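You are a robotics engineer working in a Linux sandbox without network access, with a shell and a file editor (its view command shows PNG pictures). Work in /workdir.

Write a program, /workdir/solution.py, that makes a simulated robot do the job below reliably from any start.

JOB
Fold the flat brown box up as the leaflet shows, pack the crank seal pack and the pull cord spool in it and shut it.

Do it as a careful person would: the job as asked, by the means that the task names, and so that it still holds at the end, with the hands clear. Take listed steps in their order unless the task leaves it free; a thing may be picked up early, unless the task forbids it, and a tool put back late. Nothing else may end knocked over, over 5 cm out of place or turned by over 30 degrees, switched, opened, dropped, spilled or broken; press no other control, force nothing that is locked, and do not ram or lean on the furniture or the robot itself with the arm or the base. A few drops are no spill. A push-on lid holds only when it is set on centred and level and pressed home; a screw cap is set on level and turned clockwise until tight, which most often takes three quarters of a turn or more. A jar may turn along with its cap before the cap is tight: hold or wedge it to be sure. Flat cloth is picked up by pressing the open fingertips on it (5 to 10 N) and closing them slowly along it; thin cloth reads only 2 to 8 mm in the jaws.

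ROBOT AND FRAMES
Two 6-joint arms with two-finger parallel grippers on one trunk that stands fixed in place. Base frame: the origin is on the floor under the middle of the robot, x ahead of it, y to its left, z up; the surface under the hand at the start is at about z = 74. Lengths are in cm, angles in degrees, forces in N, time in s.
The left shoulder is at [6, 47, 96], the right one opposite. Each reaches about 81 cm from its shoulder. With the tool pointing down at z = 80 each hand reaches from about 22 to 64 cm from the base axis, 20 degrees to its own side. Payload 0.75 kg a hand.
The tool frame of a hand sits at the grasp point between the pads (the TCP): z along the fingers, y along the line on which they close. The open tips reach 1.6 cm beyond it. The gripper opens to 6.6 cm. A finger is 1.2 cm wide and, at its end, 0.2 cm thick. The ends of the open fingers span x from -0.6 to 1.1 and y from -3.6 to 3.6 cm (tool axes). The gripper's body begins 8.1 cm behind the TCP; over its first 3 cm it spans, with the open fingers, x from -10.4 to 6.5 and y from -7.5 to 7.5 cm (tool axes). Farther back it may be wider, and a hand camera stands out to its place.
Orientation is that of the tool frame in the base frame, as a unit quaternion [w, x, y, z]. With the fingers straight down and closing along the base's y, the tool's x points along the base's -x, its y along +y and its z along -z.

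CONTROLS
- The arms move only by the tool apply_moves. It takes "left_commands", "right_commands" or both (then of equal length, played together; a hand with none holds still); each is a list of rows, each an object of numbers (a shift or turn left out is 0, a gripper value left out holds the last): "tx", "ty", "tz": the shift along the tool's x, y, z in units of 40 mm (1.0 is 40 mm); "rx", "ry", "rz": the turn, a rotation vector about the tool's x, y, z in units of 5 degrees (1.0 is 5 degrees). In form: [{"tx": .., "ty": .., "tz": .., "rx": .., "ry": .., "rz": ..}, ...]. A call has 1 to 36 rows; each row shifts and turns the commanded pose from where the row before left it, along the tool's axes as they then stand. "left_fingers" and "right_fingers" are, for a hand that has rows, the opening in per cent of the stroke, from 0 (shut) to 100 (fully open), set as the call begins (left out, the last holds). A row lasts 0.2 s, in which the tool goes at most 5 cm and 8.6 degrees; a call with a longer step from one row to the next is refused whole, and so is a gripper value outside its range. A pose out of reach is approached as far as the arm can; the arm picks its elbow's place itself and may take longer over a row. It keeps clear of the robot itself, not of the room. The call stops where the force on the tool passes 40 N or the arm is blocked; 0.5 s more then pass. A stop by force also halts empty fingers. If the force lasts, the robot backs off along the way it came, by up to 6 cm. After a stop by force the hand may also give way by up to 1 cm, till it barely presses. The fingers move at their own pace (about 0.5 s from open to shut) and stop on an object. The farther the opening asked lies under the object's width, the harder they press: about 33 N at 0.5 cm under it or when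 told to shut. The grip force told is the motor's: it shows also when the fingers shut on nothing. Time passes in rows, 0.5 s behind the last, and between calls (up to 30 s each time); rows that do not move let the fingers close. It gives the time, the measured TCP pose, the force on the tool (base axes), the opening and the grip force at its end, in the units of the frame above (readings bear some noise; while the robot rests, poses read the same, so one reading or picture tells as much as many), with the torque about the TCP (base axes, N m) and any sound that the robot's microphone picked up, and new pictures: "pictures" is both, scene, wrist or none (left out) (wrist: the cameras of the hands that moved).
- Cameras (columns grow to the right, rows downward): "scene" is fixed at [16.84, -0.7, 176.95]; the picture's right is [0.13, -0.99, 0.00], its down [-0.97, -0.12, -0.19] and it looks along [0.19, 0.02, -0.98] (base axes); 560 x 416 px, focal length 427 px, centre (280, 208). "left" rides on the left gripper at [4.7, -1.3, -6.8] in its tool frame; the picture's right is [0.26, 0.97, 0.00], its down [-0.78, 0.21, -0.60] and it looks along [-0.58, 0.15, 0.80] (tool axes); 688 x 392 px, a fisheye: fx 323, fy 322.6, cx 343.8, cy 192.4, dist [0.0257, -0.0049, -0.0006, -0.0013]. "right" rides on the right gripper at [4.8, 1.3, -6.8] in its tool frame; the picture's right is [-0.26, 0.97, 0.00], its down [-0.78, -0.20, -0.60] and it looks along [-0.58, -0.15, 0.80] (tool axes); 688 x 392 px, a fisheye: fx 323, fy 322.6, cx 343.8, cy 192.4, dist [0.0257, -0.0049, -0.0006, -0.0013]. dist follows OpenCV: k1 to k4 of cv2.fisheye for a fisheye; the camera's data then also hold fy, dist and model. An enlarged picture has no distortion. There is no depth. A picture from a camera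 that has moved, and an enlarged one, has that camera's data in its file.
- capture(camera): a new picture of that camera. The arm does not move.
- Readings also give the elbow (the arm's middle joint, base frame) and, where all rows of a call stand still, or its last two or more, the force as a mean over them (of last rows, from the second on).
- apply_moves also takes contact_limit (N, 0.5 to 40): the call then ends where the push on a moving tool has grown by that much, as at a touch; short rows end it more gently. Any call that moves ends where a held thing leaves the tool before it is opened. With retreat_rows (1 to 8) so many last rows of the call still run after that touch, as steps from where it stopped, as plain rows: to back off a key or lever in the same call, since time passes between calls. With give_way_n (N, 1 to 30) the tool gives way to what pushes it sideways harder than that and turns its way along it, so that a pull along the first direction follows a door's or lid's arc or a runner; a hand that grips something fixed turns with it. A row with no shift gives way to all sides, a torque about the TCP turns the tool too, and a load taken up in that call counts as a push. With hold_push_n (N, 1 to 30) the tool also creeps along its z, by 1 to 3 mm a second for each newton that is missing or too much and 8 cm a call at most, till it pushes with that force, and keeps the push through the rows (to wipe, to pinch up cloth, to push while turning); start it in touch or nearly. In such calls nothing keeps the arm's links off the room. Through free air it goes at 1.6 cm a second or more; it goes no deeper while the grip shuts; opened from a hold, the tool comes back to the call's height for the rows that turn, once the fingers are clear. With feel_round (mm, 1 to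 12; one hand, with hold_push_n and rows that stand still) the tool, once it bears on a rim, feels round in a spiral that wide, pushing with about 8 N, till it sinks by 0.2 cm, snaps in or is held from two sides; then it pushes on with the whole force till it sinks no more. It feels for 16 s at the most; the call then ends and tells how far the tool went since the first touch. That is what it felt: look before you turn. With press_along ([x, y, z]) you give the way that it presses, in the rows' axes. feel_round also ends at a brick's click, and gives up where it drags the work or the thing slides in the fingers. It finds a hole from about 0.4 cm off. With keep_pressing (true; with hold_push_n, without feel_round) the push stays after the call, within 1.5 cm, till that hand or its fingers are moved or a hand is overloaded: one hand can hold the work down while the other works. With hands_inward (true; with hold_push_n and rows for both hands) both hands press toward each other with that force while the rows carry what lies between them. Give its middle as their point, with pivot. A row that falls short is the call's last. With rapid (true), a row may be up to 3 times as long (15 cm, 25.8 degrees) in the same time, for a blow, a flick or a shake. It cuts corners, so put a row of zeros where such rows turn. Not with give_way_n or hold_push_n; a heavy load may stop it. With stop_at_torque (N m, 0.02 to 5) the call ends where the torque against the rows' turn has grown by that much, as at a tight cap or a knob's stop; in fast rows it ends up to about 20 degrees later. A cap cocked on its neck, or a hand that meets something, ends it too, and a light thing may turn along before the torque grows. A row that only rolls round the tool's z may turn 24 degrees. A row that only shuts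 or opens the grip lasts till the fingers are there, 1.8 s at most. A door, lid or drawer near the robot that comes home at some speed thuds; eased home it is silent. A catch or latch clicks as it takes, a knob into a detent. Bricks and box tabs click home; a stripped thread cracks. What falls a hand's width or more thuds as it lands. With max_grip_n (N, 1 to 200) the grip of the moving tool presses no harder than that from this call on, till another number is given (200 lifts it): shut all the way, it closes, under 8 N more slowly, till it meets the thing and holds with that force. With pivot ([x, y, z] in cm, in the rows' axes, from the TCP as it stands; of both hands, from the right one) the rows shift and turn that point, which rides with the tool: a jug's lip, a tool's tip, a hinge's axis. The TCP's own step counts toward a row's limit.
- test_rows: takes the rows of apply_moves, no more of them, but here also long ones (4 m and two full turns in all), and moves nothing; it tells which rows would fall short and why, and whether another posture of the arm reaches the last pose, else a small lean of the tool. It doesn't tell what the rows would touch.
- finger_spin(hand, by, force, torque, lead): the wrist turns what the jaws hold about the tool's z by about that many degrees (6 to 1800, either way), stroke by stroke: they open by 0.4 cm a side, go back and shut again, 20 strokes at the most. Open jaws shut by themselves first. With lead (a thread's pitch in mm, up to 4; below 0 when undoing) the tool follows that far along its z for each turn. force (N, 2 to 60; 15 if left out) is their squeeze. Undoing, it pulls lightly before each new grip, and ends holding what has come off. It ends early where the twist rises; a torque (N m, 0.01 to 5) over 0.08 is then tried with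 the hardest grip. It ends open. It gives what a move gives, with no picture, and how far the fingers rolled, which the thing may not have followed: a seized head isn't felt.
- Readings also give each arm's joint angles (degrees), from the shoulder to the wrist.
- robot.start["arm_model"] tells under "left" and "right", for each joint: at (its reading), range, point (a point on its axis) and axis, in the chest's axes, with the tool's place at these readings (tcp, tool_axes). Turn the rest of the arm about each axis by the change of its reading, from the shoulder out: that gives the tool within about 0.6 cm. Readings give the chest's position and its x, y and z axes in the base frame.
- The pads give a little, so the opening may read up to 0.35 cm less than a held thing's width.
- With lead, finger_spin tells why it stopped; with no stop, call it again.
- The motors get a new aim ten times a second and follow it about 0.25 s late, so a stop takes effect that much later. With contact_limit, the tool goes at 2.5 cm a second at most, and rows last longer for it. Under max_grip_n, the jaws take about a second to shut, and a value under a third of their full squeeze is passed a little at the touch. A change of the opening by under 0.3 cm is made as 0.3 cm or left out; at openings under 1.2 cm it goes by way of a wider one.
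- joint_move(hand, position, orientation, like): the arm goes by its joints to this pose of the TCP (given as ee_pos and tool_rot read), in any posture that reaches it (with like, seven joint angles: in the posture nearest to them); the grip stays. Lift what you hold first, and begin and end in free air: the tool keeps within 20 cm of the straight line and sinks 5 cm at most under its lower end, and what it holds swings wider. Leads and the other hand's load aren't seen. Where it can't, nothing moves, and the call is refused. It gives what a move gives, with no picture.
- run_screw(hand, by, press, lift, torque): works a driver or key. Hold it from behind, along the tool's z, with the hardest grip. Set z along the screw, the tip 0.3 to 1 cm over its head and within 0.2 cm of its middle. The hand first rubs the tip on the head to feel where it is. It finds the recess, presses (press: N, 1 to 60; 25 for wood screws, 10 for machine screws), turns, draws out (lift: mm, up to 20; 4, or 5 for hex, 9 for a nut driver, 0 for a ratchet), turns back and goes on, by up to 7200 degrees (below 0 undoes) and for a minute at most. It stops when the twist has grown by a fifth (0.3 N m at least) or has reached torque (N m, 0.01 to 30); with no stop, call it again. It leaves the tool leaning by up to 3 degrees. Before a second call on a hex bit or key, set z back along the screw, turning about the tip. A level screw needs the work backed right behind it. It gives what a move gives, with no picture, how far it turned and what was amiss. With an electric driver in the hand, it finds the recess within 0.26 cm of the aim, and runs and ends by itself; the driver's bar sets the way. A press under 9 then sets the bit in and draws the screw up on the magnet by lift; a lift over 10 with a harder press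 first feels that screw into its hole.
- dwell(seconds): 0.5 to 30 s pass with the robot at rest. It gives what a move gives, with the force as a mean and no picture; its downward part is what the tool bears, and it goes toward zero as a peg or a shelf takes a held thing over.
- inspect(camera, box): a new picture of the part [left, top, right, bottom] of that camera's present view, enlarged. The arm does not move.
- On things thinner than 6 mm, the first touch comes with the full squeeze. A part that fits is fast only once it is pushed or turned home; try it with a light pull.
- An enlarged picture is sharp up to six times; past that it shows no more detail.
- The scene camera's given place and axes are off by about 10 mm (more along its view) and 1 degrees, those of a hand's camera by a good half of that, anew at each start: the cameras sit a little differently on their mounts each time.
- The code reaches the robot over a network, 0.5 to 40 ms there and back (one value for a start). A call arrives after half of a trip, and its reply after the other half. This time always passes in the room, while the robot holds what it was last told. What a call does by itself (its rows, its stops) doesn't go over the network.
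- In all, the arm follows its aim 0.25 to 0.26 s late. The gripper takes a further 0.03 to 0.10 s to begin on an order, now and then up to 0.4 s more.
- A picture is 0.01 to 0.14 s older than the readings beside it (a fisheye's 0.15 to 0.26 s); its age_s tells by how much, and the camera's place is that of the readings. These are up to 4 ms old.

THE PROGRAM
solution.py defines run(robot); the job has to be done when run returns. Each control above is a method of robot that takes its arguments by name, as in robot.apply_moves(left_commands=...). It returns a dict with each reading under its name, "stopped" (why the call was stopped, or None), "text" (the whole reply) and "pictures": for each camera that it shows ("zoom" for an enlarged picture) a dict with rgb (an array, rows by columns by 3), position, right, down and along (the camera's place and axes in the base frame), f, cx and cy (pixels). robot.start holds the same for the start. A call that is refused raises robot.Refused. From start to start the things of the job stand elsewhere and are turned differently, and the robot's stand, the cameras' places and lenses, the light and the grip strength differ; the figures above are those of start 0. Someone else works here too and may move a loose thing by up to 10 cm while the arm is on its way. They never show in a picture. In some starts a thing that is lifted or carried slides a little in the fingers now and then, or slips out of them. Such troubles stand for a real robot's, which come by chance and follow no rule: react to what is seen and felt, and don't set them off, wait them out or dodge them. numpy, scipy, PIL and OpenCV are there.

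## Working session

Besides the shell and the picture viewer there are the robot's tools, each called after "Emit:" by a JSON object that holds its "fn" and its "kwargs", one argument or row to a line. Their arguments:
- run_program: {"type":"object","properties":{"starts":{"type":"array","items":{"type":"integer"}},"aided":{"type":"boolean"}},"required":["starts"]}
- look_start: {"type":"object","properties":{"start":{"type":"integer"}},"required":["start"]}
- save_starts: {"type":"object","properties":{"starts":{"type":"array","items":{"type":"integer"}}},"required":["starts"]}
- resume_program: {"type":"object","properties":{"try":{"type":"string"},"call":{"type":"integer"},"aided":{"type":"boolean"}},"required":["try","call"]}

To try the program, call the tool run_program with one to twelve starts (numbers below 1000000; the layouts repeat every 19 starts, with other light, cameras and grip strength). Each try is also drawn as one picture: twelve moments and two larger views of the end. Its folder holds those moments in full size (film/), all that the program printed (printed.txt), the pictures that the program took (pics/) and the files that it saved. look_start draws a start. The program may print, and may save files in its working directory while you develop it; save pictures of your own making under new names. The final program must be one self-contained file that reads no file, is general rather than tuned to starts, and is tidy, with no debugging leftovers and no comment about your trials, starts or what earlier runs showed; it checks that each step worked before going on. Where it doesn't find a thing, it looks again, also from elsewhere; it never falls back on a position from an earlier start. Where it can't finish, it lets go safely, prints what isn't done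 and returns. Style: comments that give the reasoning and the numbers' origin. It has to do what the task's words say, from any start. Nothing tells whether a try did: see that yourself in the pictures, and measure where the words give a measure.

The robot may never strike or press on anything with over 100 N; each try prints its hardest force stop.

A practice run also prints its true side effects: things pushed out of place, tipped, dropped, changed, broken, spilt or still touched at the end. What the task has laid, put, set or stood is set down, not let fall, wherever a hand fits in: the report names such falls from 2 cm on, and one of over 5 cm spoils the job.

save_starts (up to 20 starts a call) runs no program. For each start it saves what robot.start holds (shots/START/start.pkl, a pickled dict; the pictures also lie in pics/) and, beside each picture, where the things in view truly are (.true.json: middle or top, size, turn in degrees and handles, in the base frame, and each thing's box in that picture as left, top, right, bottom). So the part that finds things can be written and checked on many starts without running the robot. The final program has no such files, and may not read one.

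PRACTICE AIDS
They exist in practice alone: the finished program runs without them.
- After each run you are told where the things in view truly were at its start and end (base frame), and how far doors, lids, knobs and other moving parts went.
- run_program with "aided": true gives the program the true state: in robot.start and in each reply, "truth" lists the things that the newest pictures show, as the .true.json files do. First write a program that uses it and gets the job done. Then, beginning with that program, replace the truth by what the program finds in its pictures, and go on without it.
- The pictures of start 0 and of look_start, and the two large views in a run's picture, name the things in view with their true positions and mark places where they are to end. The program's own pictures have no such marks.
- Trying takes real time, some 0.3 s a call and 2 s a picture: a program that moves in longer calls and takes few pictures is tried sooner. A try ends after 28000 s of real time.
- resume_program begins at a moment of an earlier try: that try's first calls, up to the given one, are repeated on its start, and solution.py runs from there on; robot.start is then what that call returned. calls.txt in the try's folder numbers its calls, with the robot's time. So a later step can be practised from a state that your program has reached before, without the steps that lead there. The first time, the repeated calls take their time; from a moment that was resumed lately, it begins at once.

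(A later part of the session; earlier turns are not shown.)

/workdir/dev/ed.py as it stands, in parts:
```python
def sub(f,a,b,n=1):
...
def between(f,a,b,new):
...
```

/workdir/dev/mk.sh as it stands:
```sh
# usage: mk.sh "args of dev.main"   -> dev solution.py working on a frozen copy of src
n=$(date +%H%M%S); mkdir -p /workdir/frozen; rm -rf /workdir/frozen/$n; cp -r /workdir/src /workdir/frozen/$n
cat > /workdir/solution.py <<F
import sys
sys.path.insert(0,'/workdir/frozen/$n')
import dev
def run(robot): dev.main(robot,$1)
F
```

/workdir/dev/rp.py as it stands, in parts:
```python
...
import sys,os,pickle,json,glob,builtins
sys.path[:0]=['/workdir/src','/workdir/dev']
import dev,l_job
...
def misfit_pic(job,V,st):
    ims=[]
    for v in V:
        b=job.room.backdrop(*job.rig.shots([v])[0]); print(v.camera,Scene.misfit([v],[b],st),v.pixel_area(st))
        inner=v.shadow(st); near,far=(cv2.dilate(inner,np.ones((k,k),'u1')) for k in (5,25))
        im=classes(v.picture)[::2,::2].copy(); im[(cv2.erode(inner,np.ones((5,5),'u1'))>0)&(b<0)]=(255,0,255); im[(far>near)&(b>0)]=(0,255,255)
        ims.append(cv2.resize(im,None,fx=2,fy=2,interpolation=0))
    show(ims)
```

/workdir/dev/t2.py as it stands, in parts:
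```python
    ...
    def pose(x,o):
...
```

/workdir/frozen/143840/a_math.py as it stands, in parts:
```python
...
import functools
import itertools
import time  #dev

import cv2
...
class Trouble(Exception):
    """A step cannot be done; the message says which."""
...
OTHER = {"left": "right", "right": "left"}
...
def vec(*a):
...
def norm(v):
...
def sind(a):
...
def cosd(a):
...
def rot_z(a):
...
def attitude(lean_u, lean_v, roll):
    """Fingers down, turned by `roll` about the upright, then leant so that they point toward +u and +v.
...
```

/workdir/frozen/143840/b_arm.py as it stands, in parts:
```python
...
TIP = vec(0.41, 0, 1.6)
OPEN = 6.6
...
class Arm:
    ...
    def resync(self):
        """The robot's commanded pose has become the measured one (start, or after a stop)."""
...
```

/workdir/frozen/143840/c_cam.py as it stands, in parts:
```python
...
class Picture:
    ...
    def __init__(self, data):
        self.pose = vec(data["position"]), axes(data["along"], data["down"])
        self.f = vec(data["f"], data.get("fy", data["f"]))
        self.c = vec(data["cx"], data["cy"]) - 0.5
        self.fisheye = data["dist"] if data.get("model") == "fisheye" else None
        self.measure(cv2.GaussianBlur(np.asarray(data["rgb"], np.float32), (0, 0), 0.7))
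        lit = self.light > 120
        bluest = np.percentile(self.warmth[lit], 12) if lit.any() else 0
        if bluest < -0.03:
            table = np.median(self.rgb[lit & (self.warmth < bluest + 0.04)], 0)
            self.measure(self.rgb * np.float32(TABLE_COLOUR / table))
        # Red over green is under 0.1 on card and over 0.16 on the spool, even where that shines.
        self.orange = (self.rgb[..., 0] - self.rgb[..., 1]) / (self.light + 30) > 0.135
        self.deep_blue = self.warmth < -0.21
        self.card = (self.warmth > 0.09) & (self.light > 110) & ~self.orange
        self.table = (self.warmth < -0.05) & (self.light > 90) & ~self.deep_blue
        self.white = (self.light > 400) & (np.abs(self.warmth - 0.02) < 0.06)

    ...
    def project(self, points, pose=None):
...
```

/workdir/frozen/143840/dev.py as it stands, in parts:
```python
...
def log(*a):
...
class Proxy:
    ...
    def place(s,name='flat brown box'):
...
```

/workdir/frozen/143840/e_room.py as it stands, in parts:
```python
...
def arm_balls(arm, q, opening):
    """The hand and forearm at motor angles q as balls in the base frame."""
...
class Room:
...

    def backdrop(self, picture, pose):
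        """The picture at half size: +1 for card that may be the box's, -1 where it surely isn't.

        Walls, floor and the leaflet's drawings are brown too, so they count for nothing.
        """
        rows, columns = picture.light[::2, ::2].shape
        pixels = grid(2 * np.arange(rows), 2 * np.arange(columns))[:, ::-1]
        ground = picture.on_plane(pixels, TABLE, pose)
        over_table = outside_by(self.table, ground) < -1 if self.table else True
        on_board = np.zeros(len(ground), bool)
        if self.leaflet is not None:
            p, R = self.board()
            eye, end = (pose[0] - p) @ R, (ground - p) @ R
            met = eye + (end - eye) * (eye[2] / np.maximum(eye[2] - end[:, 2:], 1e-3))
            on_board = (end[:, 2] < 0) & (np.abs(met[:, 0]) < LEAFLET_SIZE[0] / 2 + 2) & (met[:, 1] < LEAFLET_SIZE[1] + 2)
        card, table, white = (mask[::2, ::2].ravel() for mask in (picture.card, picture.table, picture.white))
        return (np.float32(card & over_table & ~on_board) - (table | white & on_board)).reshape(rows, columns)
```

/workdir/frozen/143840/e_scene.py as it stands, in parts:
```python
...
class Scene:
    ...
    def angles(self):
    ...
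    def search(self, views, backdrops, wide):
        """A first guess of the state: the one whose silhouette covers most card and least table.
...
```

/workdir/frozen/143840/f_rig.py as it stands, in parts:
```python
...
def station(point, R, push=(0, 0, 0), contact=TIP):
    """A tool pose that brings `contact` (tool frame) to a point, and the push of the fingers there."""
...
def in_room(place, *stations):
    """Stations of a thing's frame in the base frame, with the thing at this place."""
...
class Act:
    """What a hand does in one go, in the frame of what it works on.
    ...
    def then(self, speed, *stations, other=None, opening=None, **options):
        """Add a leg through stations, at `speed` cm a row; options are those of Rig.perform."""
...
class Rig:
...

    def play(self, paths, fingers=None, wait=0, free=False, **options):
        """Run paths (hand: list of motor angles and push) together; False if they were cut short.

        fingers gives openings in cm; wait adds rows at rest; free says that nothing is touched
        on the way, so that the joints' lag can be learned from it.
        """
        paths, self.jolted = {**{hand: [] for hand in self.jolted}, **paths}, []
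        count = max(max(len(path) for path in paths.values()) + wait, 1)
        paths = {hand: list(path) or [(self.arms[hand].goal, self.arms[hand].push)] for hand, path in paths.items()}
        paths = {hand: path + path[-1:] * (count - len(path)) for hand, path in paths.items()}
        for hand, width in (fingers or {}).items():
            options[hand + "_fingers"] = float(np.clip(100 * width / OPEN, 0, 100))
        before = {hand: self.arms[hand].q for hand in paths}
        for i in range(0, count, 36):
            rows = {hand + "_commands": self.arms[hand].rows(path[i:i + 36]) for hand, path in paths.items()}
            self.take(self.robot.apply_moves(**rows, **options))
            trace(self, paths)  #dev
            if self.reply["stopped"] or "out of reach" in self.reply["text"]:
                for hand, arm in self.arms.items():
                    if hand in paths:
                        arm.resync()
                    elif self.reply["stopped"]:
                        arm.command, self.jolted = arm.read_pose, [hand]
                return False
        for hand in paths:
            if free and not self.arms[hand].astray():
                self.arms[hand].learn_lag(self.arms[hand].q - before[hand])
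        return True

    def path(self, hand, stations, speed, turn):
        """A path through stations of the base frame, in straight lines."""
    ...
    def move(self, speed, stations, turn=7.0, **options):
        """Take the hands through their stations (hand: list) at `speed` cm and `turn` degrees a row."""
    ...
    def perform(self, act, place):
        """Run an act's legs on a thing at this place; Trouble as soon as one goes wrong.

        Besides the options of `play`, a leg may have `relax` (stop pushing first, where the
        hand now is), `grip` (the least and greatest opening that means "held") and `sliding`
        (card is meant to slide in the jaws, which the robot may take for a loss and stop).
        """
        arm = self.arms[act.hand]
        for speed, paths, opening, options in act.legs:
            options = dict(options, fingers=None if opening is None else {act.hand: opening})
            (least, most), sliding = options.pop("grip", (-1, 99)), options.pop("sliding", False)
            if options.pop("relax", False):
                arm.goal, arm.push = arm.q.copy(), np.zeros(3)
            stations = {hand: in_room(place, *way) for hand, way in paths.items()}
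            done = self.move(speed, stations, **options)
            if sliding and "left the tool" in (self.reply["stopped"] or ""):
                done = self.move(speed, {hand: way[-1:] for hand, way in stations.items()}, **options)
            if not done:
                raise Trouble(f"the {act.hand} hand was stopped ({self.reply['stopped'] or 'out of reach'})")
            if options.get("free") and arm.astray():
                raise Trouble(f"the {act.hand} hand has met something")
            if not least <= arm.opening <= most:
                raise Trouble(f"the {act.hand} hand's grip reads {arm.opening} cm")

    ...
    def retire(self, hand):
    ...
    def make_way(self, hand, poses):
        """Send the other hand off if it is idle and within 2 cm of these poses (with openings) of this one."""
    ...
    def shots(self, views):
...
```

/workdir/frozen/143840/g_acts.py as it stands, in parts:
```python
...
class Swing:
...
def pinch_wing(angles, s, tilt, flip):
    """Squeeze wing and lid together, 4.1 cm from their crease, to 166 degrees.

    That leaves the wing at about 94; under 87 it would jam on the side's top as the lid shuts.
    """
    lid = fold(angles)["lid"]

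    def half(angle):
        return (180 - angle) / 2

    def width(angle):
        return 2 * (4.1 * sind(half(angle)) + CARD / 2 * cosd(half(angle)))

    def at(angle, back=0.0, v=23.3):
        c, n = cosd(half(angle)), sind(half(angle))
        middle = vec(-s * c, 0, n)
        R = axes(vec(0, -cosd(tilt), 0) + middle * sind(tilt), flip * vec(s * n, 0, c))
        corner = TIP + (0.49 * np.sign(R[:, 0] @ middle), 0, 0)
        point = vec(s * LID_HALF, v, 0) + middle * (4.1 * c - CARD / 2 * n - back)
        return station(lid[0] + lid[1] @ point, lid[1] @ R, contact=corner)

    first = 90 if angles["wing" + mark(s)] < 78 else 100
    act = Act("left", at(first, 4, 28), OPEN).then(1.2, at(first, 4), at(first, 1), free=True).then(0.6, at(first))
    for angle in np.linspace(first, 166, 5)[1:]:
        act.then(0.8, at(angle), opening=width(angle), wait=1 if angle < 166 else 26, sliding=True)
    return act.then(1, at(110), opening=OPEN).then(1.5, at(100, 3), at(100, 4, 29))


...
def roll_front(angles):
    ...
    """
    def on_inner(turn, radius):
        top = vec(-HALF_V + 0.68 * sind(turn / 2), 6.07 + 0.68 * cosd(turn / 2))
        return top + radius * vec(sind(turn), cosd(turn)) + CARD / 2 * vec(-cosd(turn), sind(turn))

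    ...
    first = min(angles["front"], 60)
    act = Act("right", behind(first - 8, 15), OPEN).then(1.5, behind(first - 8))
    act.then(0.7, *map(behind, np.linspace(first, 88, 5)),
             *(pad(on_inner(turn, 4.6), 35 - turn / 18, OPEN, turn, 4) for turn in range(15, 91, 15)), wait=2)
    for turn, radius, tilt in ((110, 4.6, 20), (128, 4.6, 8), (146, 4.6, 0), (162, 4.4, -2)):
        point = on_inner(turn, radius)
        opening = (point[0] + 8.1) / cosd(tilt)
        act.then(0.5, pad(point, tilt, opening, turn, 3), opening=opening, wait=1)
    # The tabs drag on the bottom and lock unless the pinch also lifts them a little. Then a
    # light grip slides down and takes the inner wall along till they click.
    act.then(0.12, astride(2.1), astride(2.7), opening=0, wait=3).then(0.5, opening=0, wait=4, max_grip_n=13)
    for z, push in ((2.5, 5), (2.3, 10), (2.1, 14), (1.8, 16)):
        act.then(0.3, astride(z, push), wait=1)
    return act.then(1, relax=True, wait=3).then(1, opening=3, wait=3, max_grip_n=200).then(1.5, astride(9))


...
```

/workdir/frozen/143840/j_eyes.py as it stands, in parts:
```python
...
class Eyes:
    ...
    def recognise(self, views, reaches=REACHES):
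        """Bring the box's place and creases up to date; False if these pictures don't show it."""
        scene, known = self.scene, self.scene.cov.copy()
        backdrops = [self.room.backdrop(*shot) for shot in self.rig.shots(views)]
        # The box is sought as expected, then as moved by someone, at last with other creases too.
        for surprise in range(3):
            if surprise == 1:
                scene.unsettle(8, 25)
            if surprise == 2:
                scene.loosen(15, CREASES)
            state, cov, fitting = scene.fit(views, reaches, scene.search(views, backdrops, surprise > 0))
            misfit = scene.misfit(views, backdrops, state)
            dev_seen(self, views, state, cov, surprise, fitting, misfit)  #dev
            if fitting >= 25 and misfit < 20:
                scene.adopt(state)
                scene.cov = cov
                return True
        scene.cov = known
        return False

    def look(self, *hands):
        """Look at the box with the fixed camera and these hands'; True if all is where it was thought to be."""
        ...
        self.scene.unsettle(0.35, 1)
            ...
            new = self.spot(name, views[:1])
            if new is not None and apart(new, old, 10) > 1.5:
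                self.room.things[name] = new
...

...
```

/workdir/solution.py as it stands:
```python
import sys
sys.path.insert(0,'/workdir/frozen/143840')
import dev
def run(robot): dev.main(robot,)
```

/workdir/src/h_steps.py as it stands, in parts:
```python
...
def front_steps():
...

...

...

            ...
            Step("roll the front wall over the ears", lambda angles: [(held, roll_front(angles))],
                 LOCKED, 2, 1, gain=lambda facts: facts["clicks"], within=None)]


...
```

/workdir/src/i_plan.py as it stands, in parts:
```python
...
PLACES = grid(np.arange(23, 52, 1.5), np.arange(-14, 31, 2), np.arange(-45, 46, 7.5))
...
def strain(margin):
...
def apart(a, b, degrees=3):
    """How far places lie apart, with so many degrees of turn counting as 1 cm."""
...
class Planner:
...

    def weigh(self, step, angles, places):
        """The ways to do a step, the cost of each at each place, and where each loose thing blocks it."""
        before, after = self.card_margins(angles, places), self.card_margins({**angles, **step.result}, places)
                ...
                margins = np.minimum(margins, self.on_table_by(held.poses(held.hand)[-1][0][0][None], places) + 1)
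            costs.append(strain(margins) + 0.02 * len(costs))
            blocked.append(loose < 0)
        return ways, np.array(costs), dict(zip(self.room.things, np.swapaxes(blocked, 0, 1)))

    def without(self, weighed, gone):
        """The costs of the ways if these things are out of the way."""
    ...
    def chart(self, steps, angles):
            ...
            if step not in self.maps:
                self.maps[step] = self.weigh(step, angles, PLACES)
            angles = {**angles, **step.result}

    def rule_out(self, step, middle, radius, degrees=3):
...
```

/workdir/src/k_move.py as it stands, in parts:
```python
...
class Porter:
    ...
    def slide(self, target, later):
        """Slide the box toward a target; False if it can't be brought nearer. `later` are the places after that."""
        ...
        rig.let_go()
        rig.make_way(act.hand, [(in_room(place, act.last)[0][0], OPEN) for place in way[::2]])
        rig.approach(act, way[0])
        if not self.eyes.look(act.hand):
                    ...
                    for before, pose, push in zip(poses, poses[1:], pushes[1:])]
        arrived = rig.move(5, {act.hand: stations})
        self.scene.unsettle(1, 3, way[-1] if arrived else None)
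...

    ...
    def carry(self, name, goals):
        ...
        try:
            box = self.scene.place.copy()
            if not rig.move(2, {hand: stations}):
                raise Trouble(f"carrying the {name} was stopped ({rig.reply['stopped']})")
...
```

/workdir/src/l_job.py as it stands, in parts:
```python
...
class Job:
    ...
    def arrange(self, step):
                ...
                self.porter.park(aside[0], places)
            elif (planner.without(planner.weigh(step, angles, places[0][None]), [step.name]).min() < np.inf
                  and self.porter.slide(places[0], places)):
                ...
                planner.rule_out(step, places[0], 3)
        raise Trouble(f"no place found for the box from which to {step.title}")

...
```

```bash
cd /workdir/dev && head -30 ../src/a_math.py | head -30; cat > /tmp/e.py <<'E'
import sys; sys.path.insert(0,'/workdir/dev')
from ed import *
# colours
between('c_cam.py','        # Red over green is under 0.1','        self.deep_blue','''        # Red over green, as a share of green over blue: at most 0.7 on card, in any shade, and
        # at least 1 on the spool, even where that shines.
        red, green, blue = np.moveaxis(self.rgb, 2, 0)
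        self.orange = red - green > 0.88 * (np.abs(green - blue) + 25)
''')
# left the tool
sub('f_rig.py','wait=0, free=False, **options):','wait=0, free=False, laden=False, **options):')
sub('f_rig.py','''        on the way, so that the joints' lag can be learned from it.
''','''        on the way, so that the joints' lag can be learned from it. The robot also stops when card
        merely slides through the jaws; that counts only if the hand is `laden`, meant to hold on.
''')
between('f_rig.py','            if self.reply["stopped"] or "out of reach"','        for hand in paths:\n            if free','''            stopped = self.reply["stopped"] or ""
            if stopped or "out of reach" in self.reply["text"]:
                for hand, arm in self.arms.items():
                    if hand in paths:
                        arm.resync()
                    elif stopped:
                        arm.command, self.jolted = arm.read_pose, [hand]
                if laden or "left the tool" not in stopped:
                    return False
                row = re.search(r"row (\\d+)", stopped)
                done = min(i + (int(row[1]) if row else 36), count) - 1
                return self.play({hand: path[done:] for hand, path in paths.items()}, **options)
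''')
between('f_rig.py','        Besides the options of `play`, a leg','            if options.get("free") and arm.astray','''        Besides the options of `play`, a leg may have `relax` (stop pushing first, where the
        hand now is) and `grip` (the least and greatest opening that means "held").
        """
        arm = self.arms[act.hand]
        for speed, paths, opening, options in act.legs:
            options = dict(options, fingers=None if opening is None else {act.hand: opening}, laden="grip" in options)
            least, most = options.pop("grip", (-1, 99))
            if options.pop("relax", False):
                arm.goal, arm.push = arm.q.copy(), np.zeros(3)
            if not self.move(speed, {hand: in_room(place, *way) for hand, way in paths.items()}, **options):
                raise Trouble(f"the {act.hand} hand was stopped ({self.reply['stopped'] or 'out of reach'})")
''')
sub('g_acts.py',', sliding=True)',')')
sub('k_move.py','rig.move(5, {act.hand: stations})','rig.move(5, {act.hand: stations}, laden=True)')
sub('k_move.py','rig.move(2, {hand: stations}):','rig.move(2, {hand: stations}, laden=True):')
sub('k_move.py','''        rig.make_way(act.hand, [(in_room(place, act.last)[0][0], OPEN) for place in way[::2]])
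''','''        rig.retire(OTHER[act.hand])
''')
# roll
between('g_acts.py','    def on_inner(turn, radius):','    # The tabs drag on the bottom','''    def on_inner(turn, radius, front=90):
        """A point (v, z) of the inner wall's outer face; `turn` is the bend of the two top creases together."""
        top = vec(0, 6.07) + 0.68 * vec(sind(turn / 2), cosd(turn / 2))
        point = top + radius * vec(sind(turn), cosd(turn)) + CARD / 2 * vec(-cosd(turn), sind(turn))
        return rot_z(90 - front)[:2, :2] @ point - (HALF_V, 0)

    def pad(point, tilt, opening=OPEN, turn=0.0, push=0.0):
        return station((0, *point), attitude(0, tilt, 0), push * vec(0, cosd(turn), -sind(turn)), TIP + (0, opening / 2, 0))

    def lead(turn, front=90, radius=4.6, push=0):
        return pad(on_inner(turn, radius, front), 35 - turn / 18, OPEN, turn, push)

    def astride(z, push=0):
        return station((0, -7.33, z), attitude(0, 0, 0), (0, 0, -push))

    front, bent = angles["front"], angles["top"] + angles["inner"]
    if front > 75 and bent > 145:
        # Rolled already, only not yet locked.
        act = Act("right", astride(9), 5).then(1, astride(2.1), free=True)
    else:
        front, bent = min(front, 60), np.clip(bent, 15, 89)
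        act = Act("right", lead(bent - 10, front - 9, 8.7), OPEN).then(1.5, lead(bent - 10, front - 9, 4))
        act.then(0.7, *(lead(bent, angle, 4) for angle in np.linspace(front, 84, 5)),
                 *(lead(turn, push=4) for turn in np.arange(90, bent, -15)[::-1]), wait=2)
        for turn, radius, tilt in ((110, 4.6, 20), (128, 4.6, 8), (146, 4.6, 0), (162, 4.4, -2)):
            point = on_inner(turn, radius)
            opening = (point[0] + 8.1) / cosd(tilt)
            act.then(0.5, pad(point, tilt, opening, turn, 3), opening=opening, wait=1)
''')
sub('h_steps.py','gain=lambda facts: facts["clicks"], within=None)','gain=lambda facts: facts["clicks"], worked=3, within=None)')
# planner
sub('i_plan.py','''    def weigh(self, step, angles, places):
        """The ways to do a step, the cost of each at each place, and where each loose thing blocks it."""''','''    def weigh(self, step, angles, places, care=0.0):
        """The ways to do a step, the cost of each at each place, and where each loose thing blocks it.

        `care` is kept in hand (cm), for a box that will come to lie only near the place.
        """''')
sub('i_plan.py','''            costs.append(strain(margins) + 0.02 * len(costs))
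            blocked.append(loose < 0)''','''            costs.append(strain(margins) + 0.5 * (margins < care / 2) + 0.02 * len(costs))
            blocked.append(loose < care)''')
sub('i_plan.py','self.weigh(step, angles, PLACES)','self.weigh(step, angles, PLACES, 0.8)')
between('l_job.py','            elif (planner.without(planner.weigh(step, angles, places[0][None])','        raise Trouble(f"no place found','''            elif (apart(places[0], place) > 0.8 and planner.without(planner.weigh(step, angles, places[0][None]), [step.name]).min() < np.inf
                  and self.porter.slide(places[0], places)):
                slides += 1
            else:
                planner.rule_out(step, places[0], 2.2)
''')
# arms masked
sub('e_room.py','def backdrop(self, picture, pose):','def backdrop(self, picture, pose, balls):')
sub('e_room.py','''        Walls, floor and the leaflet's drawings are brown too, so they count for nothing.
''','''        Walls, floor and the leaflet's drawings are brown too, and the arms (`balls`) mirror
        any colour, so all these count for nothing.
''')
sub('e_room.py','''        return (np.float32(card & over_table & ~on_board) - (table | white & on_board)).reshape(rows, columns)''','''        image = (np.float32(card & over_table & ~on_board) - (table | white & on_board)).reshape(rows, columns)
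        balls = balls[(balls[:, :3] - pose[0]) @ pose[1][:, 2] > balls[:, 3] + 10]
        sizes = picture.f[0] * (balls[:, 3] + 0.5) / np.linalg.norm(balls[:, :3] - pose[0], axis=1)
        for pixel, size in zip(picture.project(balls[:, :3], pose), sizes):
            cv2.circle(image, np.int32(pixel / 2).tolist(), int(size / 2 + 1), 0, -1)
        return image''')
sub('j_eyes.py','''        backdrops = [self.room.backdrop(*shot) for shot in self.rig.shots(views)]''','''        arms = {hand: arm_balls(arm, arm.q, arm.opening) for hand, arm in self.rig.arms.items()}
        backdrops = [self.room.backdrop(*shot, np.vstack([balls for hand, balls in arms.items() if hand != view.camera]))
                     for view, shot in zip(views, self.rig.shots(views))]''')
sub('j_eyes.py','''            if new is not None and apart(new, old, 10) > 1.5:''','''            # Things are moved by up to 10 cm; a likeness farther off is something else.
            if new is not None and apart(new, old, 10) > 1.5 and norm(new[:2] - old[:2]) < 12:''')
sub('a_math.py','import itertools\n','import itertools\nimport re\n')
E
python3 /tmp/e.py && sed -i "s/job.room.backdrop(\*job.rig.shots(\[v\])\[0\])/job.room.backdrop(*job.rig.shots([v])[0],np.zeros((1,4)))/" rp.py; cd .. && (python3 dev/dry.py 2 3 10 0 > /tmp/a.txt 2>&1 & python3 dev/dry.py 14 6 11 >/tmp/b.txt 2>&1; wait); cat /tmp/a.txt /tmp/b.txt | cut -c1-130 | head -70
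```

```text
import contextlib
import copy
import functools
import itertools
import time  #dev

import cv2
import numpy as np
from scipy.ndimage import map_coordinates
from scipy.spatial.distance import cdist
from scipy.spatial.transform import Rotation


class Trouble(Exception):
    """A step cannot be done; the message says which."""


# ---------------------------------------------------------------- geometry

HANDS = ("left", "right")
OTHER = {"left": "right", "right": "left"}
SIDE = {"left": 1, "right": -1}
TABLE = 74.0
UP = np.array([0.0, 0.0, 1.0])


def vec(*a):
    return np.array(a if len(a) > 1 else a[0], float)


== 2 [44.1 25.6 21. ] [array([28.1, -4.4, 32. ]), array([52.5, -3.3, 89. ])]
  CARRY crank seal pack right 15 [28.1 -4.4 32. ] [ 59. -21.  60.]
  SLIDE [44.1 25.6 21. ] -> [36.5 14.   7.5] [36.5 14.   7.5] 22 ('left', array([0.09, 1.91, 1.95])) []
  SLIDE [36.5 14.   7.5] -> [39.5 -8.  15. ] [39.5 -8.  15. ] 33 ('left', array([8.76, 2.98, 6.23])) ['pull cord spool']
  CARRY pull cord spool right -30 [ 52.5  -3.3 240. ] [ 24.  -23.5 360. ]
  SLIDE [36.5 14.   7.5] -> [ 39.5  -2.  -22.5] [ 39.5  -2.  -22.5] 29 ('left', array([0.09, 1.91, 1.95])) []
  SLIDE [ 39.5  -2.  -22.5] -> [35.   2.  -7.5] [35.   2.  -7.5] 13 ('left', array([-8.98,  1.59,  6.49])) []
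  CARRY crank seal pack right -15 [ 59. -21. 240.] [ 32.87   2.68 262.5 ]
  CARRY pull cord spool right -15 [ 24.  -23.5  30. ] [ 38.89   1.69 172.5 ]
   left 0 calls 255 t 639 pics 128 cpu 49
== 3 [30.8  4.  22. ] [array([ 26.7, -27.8, 113. ]), array([ 47.9, -21.7, 159. ])]
  SLIDE [30.8  4.  22. ] -> [39.5  6.  22.5] [39.5  6.  22.5] 14 ('left', array([8.76, 1.59, 6.5 ])) []
  SLIDE [39.5  6.  22.5] -> [36.5  0.   0. ] [36.5  0.   0. ] 16 ('left', array([-8.76,  1.59,  6.5 ])) []
  CARRY crank seal pack right -15 [ 26.7 -27.8 293. ] [ 34.3   0.4 270. ]
  CARRY pull cord spool right -15 [ 47.9 -21.7 180. ] [ 40.4   0.2 180. ]
   left 0 calls 228 t 567 pics 114 cpu 25
== 10 [ 47.7   7.9 -23. ] [array([ 43.1, -22.4, 102. ]), array([ 54.1, -19.8, 163. ])]
  SLIDE [ 47.7   7.9 -23. ] -> [ 41.    4.  -37.5] [ 41.    4.  -37.5] 15 ('left', array([0.09, 1.91, 1.95])) []
  SLIDE [ 41.    4.  -37.5] -> [41.  10.  -7.5] [41.  10.  -7.5] 18 ('left', array([-8.98,  1.59,  6.49])) []
  SLIDE [41.  10.  -7.5] -> [38. -2.  0.] [38. -2.  0.] 20 ('left', array([-8.98,  1.59,  6.49])) []
  CARRY crank seal pack right 0 [ 43.1 -22.4 102. ] [35.8 -1.6 90. ]
  CARRY pull cord spool right -15 [ 54.1 -19.8 180. ] [ 41.9  -1.8 180. ]
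   left 0 calls 237 t 596 pics 120 cpu 24
== 0 [31.1 10.9 -3. ] [array([  32.3,  -23.6, -144. ]), array([  52.4,  -24.4, -159. ])]
  SLIDE [31.1 10.9 -3. ] -> [ 38.   4. -30.] [ 38.   4. -30.] 20 ('left', array([0.09, 1.91, 1.95])) []
  SLIDE [ 38.   4. -30.] -> [41.  6.  0.] [41.  6.  0.] 17 ('left', array([-8.76,  1.59,  6.5 ])) []
  SLIDE [41.  6.  0.] -> [39.5 -4.   0. ] [39.5 -4.   0. ] 16 ('left', array([-8.98,  1.59,  6.49])) []
  CARRY crank seal pack right 0 [ 32.3 -23.6  36. ] [37.3 -3.6 90. ]
  CARRY pull cord spool right 15 [ 52.4 -24.4   0. ] [43.4 -3.8  0. ]
   left 0 calls 241 t 597 pics 122 cpu 26
== 14 [26.8 15.3  3. ] [array([ 44.5, -11.4,  90. ]), array([ 51. ,   2.1, 105. ])]
  CARRY crank seal pack right 0 [ 44.5 -11.4  90. ] [ 26.5 -28.5  60. ]
  SLIDE [26.8 15.3  3. ] -> [32.  16.   7.5] [32.  16.   7.5] 9 ('left', array([0.09, 1.91, 1.95])) []
  SLIDE [32.  16.   7.5] -> [39.5 -6.  30. ] [39.5 -6.  30. ] 36 ('left', array([8.76, 2.22, 6.54])) ['pull cord spool']
  CARRY pull cord spool right -30 [ 51.    2.1 240. ] [ 54.  -28.5 240. ]
  SLIDE [32.  16.   7.5] -> [39.5  8.  22.5] [39.5  8.  22.5] 19 ('left', array([8.76, 2.41, 6.5 ])) []
  SLIDE [39.5  8.  22.5] -> [36.5 -2.   7.5] [36.5 -2.   7.5] 18 ('left', array([-8.76,  1.59,  6.5 ])) []
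  SLIDE [36.5 -2.   7.5] -> [36.5 -4.  -7.5] [36.5 -4.  -7.5] 9 ('left', array([-8.73,  1.59,  6.5 ])) []
  CARRY crank seal pack right 0 [ 26.5 -28.5  60. ] [34.37 -3.32 82.5 ]
  CARRY pull cord spool right 0 [ 54.  -28.5   0. ] [40.39 -4.31 -7.5 ]
   left 0 calls 271 t 674 pics 136 cpu 50
== 6 [ 28.7   2.8 -16. ] [array([ 52.1, -11.7,  59. ]), array([ 45.9, -24.3,  31. ])]
  SLIDE [ 28.7   2.8 -16. ] -> [32.  8. 15.] [32.  8. 15.] 19 ('left', array([0.09, 1.91, 1.95])) []
  SLIDE [32.  8. 15.] -> [36.5 10.  22.5] [36.5 10.  22.5] 9 ('left', array([8.76, 2.41, 6.5 ])) []
  SLIDE [36.5 10.  22.5] -> [35.  2.  0.] [35.  2.  0.] 17 ('left', array([8.76, 2.41, 6.5 ])) []
  SLIDE [35.  2.  0.] -> [35.   2.   7.5] [35.   2.   7.5] 5 ('left', array([-8.98,  1.59,  6.49])) []
  SLIDE [35.   2.   7.5] -> [41.   0.  22.5] [41.   0.  22.5] 13 ('left', array([-8.73,  1.59,  6.5 ])) []
  SLIDE [41.   0.  22.5] -> [35.  -4.  -7.5] [35.  -4.  -7.5] 19 ('left', array([-8.73,  1.59,  6.5 ])) []
  CARRY crank seal pack right 15 [ 52.1 -11.7  59. ] [32.87 -3.32 82.5 ]
  CARRY pull cord spool right 0 [ 45.9 -24.3   0. ] [38.89 -4.31 -7.5 ]
   left 0 calls 265 t 665 pics 134 cpu 24
== 11 [35.   1.1 30. ] [array([  30.7,  -30.8, -128. ]), array([  56.2,  -28.8, -178. ])]
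  SLIDE [35.   1.1 30. ] -> [38.  -6.  22.5] [38.  -6.  22.5] 13 ('left', array([8.76, 2.98, 6.23])) []
  SLIDE [38.  -6.  22.5] -> [35.   2.  -7.5] [35.   2.  -7.5] 20 ('right', array([-8.98, -1.59,  6.49])) []
  CARRY crank seal pack right 0 [ 30.7 -30.8  52. ] [32.87  2.68 82.5 ]
  CARRY pull cord spool right -15 [ 56.2 -28.8 180. ] [ 38.89   1.69 172.5 ]
   left 0 calls 227 t 562 pics 114 cpu 23
```

```bash
cd /workdir && sh dev/mk.sh "" && cat > dev/sum.sh <<'E'
# usage: sum.sh NNN  -> short account of each start
for d in /workdir/runs/$1_start*; do echo "== $(basename $d) $(tail -1 $d/log.txt)"; grep -E "^(RESULT|TROUBLE|ASTRAY|PACKED|SLIDE|CARRY|Trace)|^SEEN.* s[12] " $d/log.txt | awk '/^RESULT/{printf "%s%s ", ($(NF-1)=="True"?"":"!"), $NF; next} /^SLIDE/{printf "S "; next} /^CARRY/{printf "C "; next} /^SEEN/{printf "<%s %s %s> ",$2,$4,$6; next} {printf "[%s] ", substr($0,1,110)}'; echo; done
E
sh dev/sum.sh 052 | cut -c1-600 | tail -4
```

```text
== 052_start3 END cpu84
13.0 35.0 90.1 S 12.2 30.3 90.2 S C S 89.7 89.8 S 87.1 86.7 2.1 45.0 [TROUBLE the right hand was stopped (stopped in row 3 (right hand): the held thing left the tool; the commanded] !0 [TROUBLE the right hand was stopped (stopped in row 31 (right hand): the force on the tool passed its limit at ] !0 [TROUBLE the right hand was stopped (stopped in row 30 (right hand): the force on the tool passed its limit at ] !0 [TROUBLE the right hand was stopped (stopped in row 30 (right hand): the force on the tool passed its limit at ] !0 [TROUBLE failed to roll the front wall over the ears] 
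== 052_start6 END cpu71
11.4 34.3 92.1 S 10.0 31.4 90.9 S 87.3 S 89.9 86.8 87.0 2.2 44.1 [TROUBLE the right hand was stopped (stopped in row 3 (right hand): the held thing left the tool; the commanded] !0 [TROUBLE the right hand was stopped (stopped in row 31 (right hand): the force on the tool passed its limit at ] !0 [TROUBLE the right hand was stopped (stopped in row 27 (right hand): the force on the tool passed its limit at ] !0 [TROUBLE the right hand was stopped (stopped in row 27 (right hand): the force on the tool passed its limit at ] !0 [TROUBLE failed to roll the front wall over the ears] 
```

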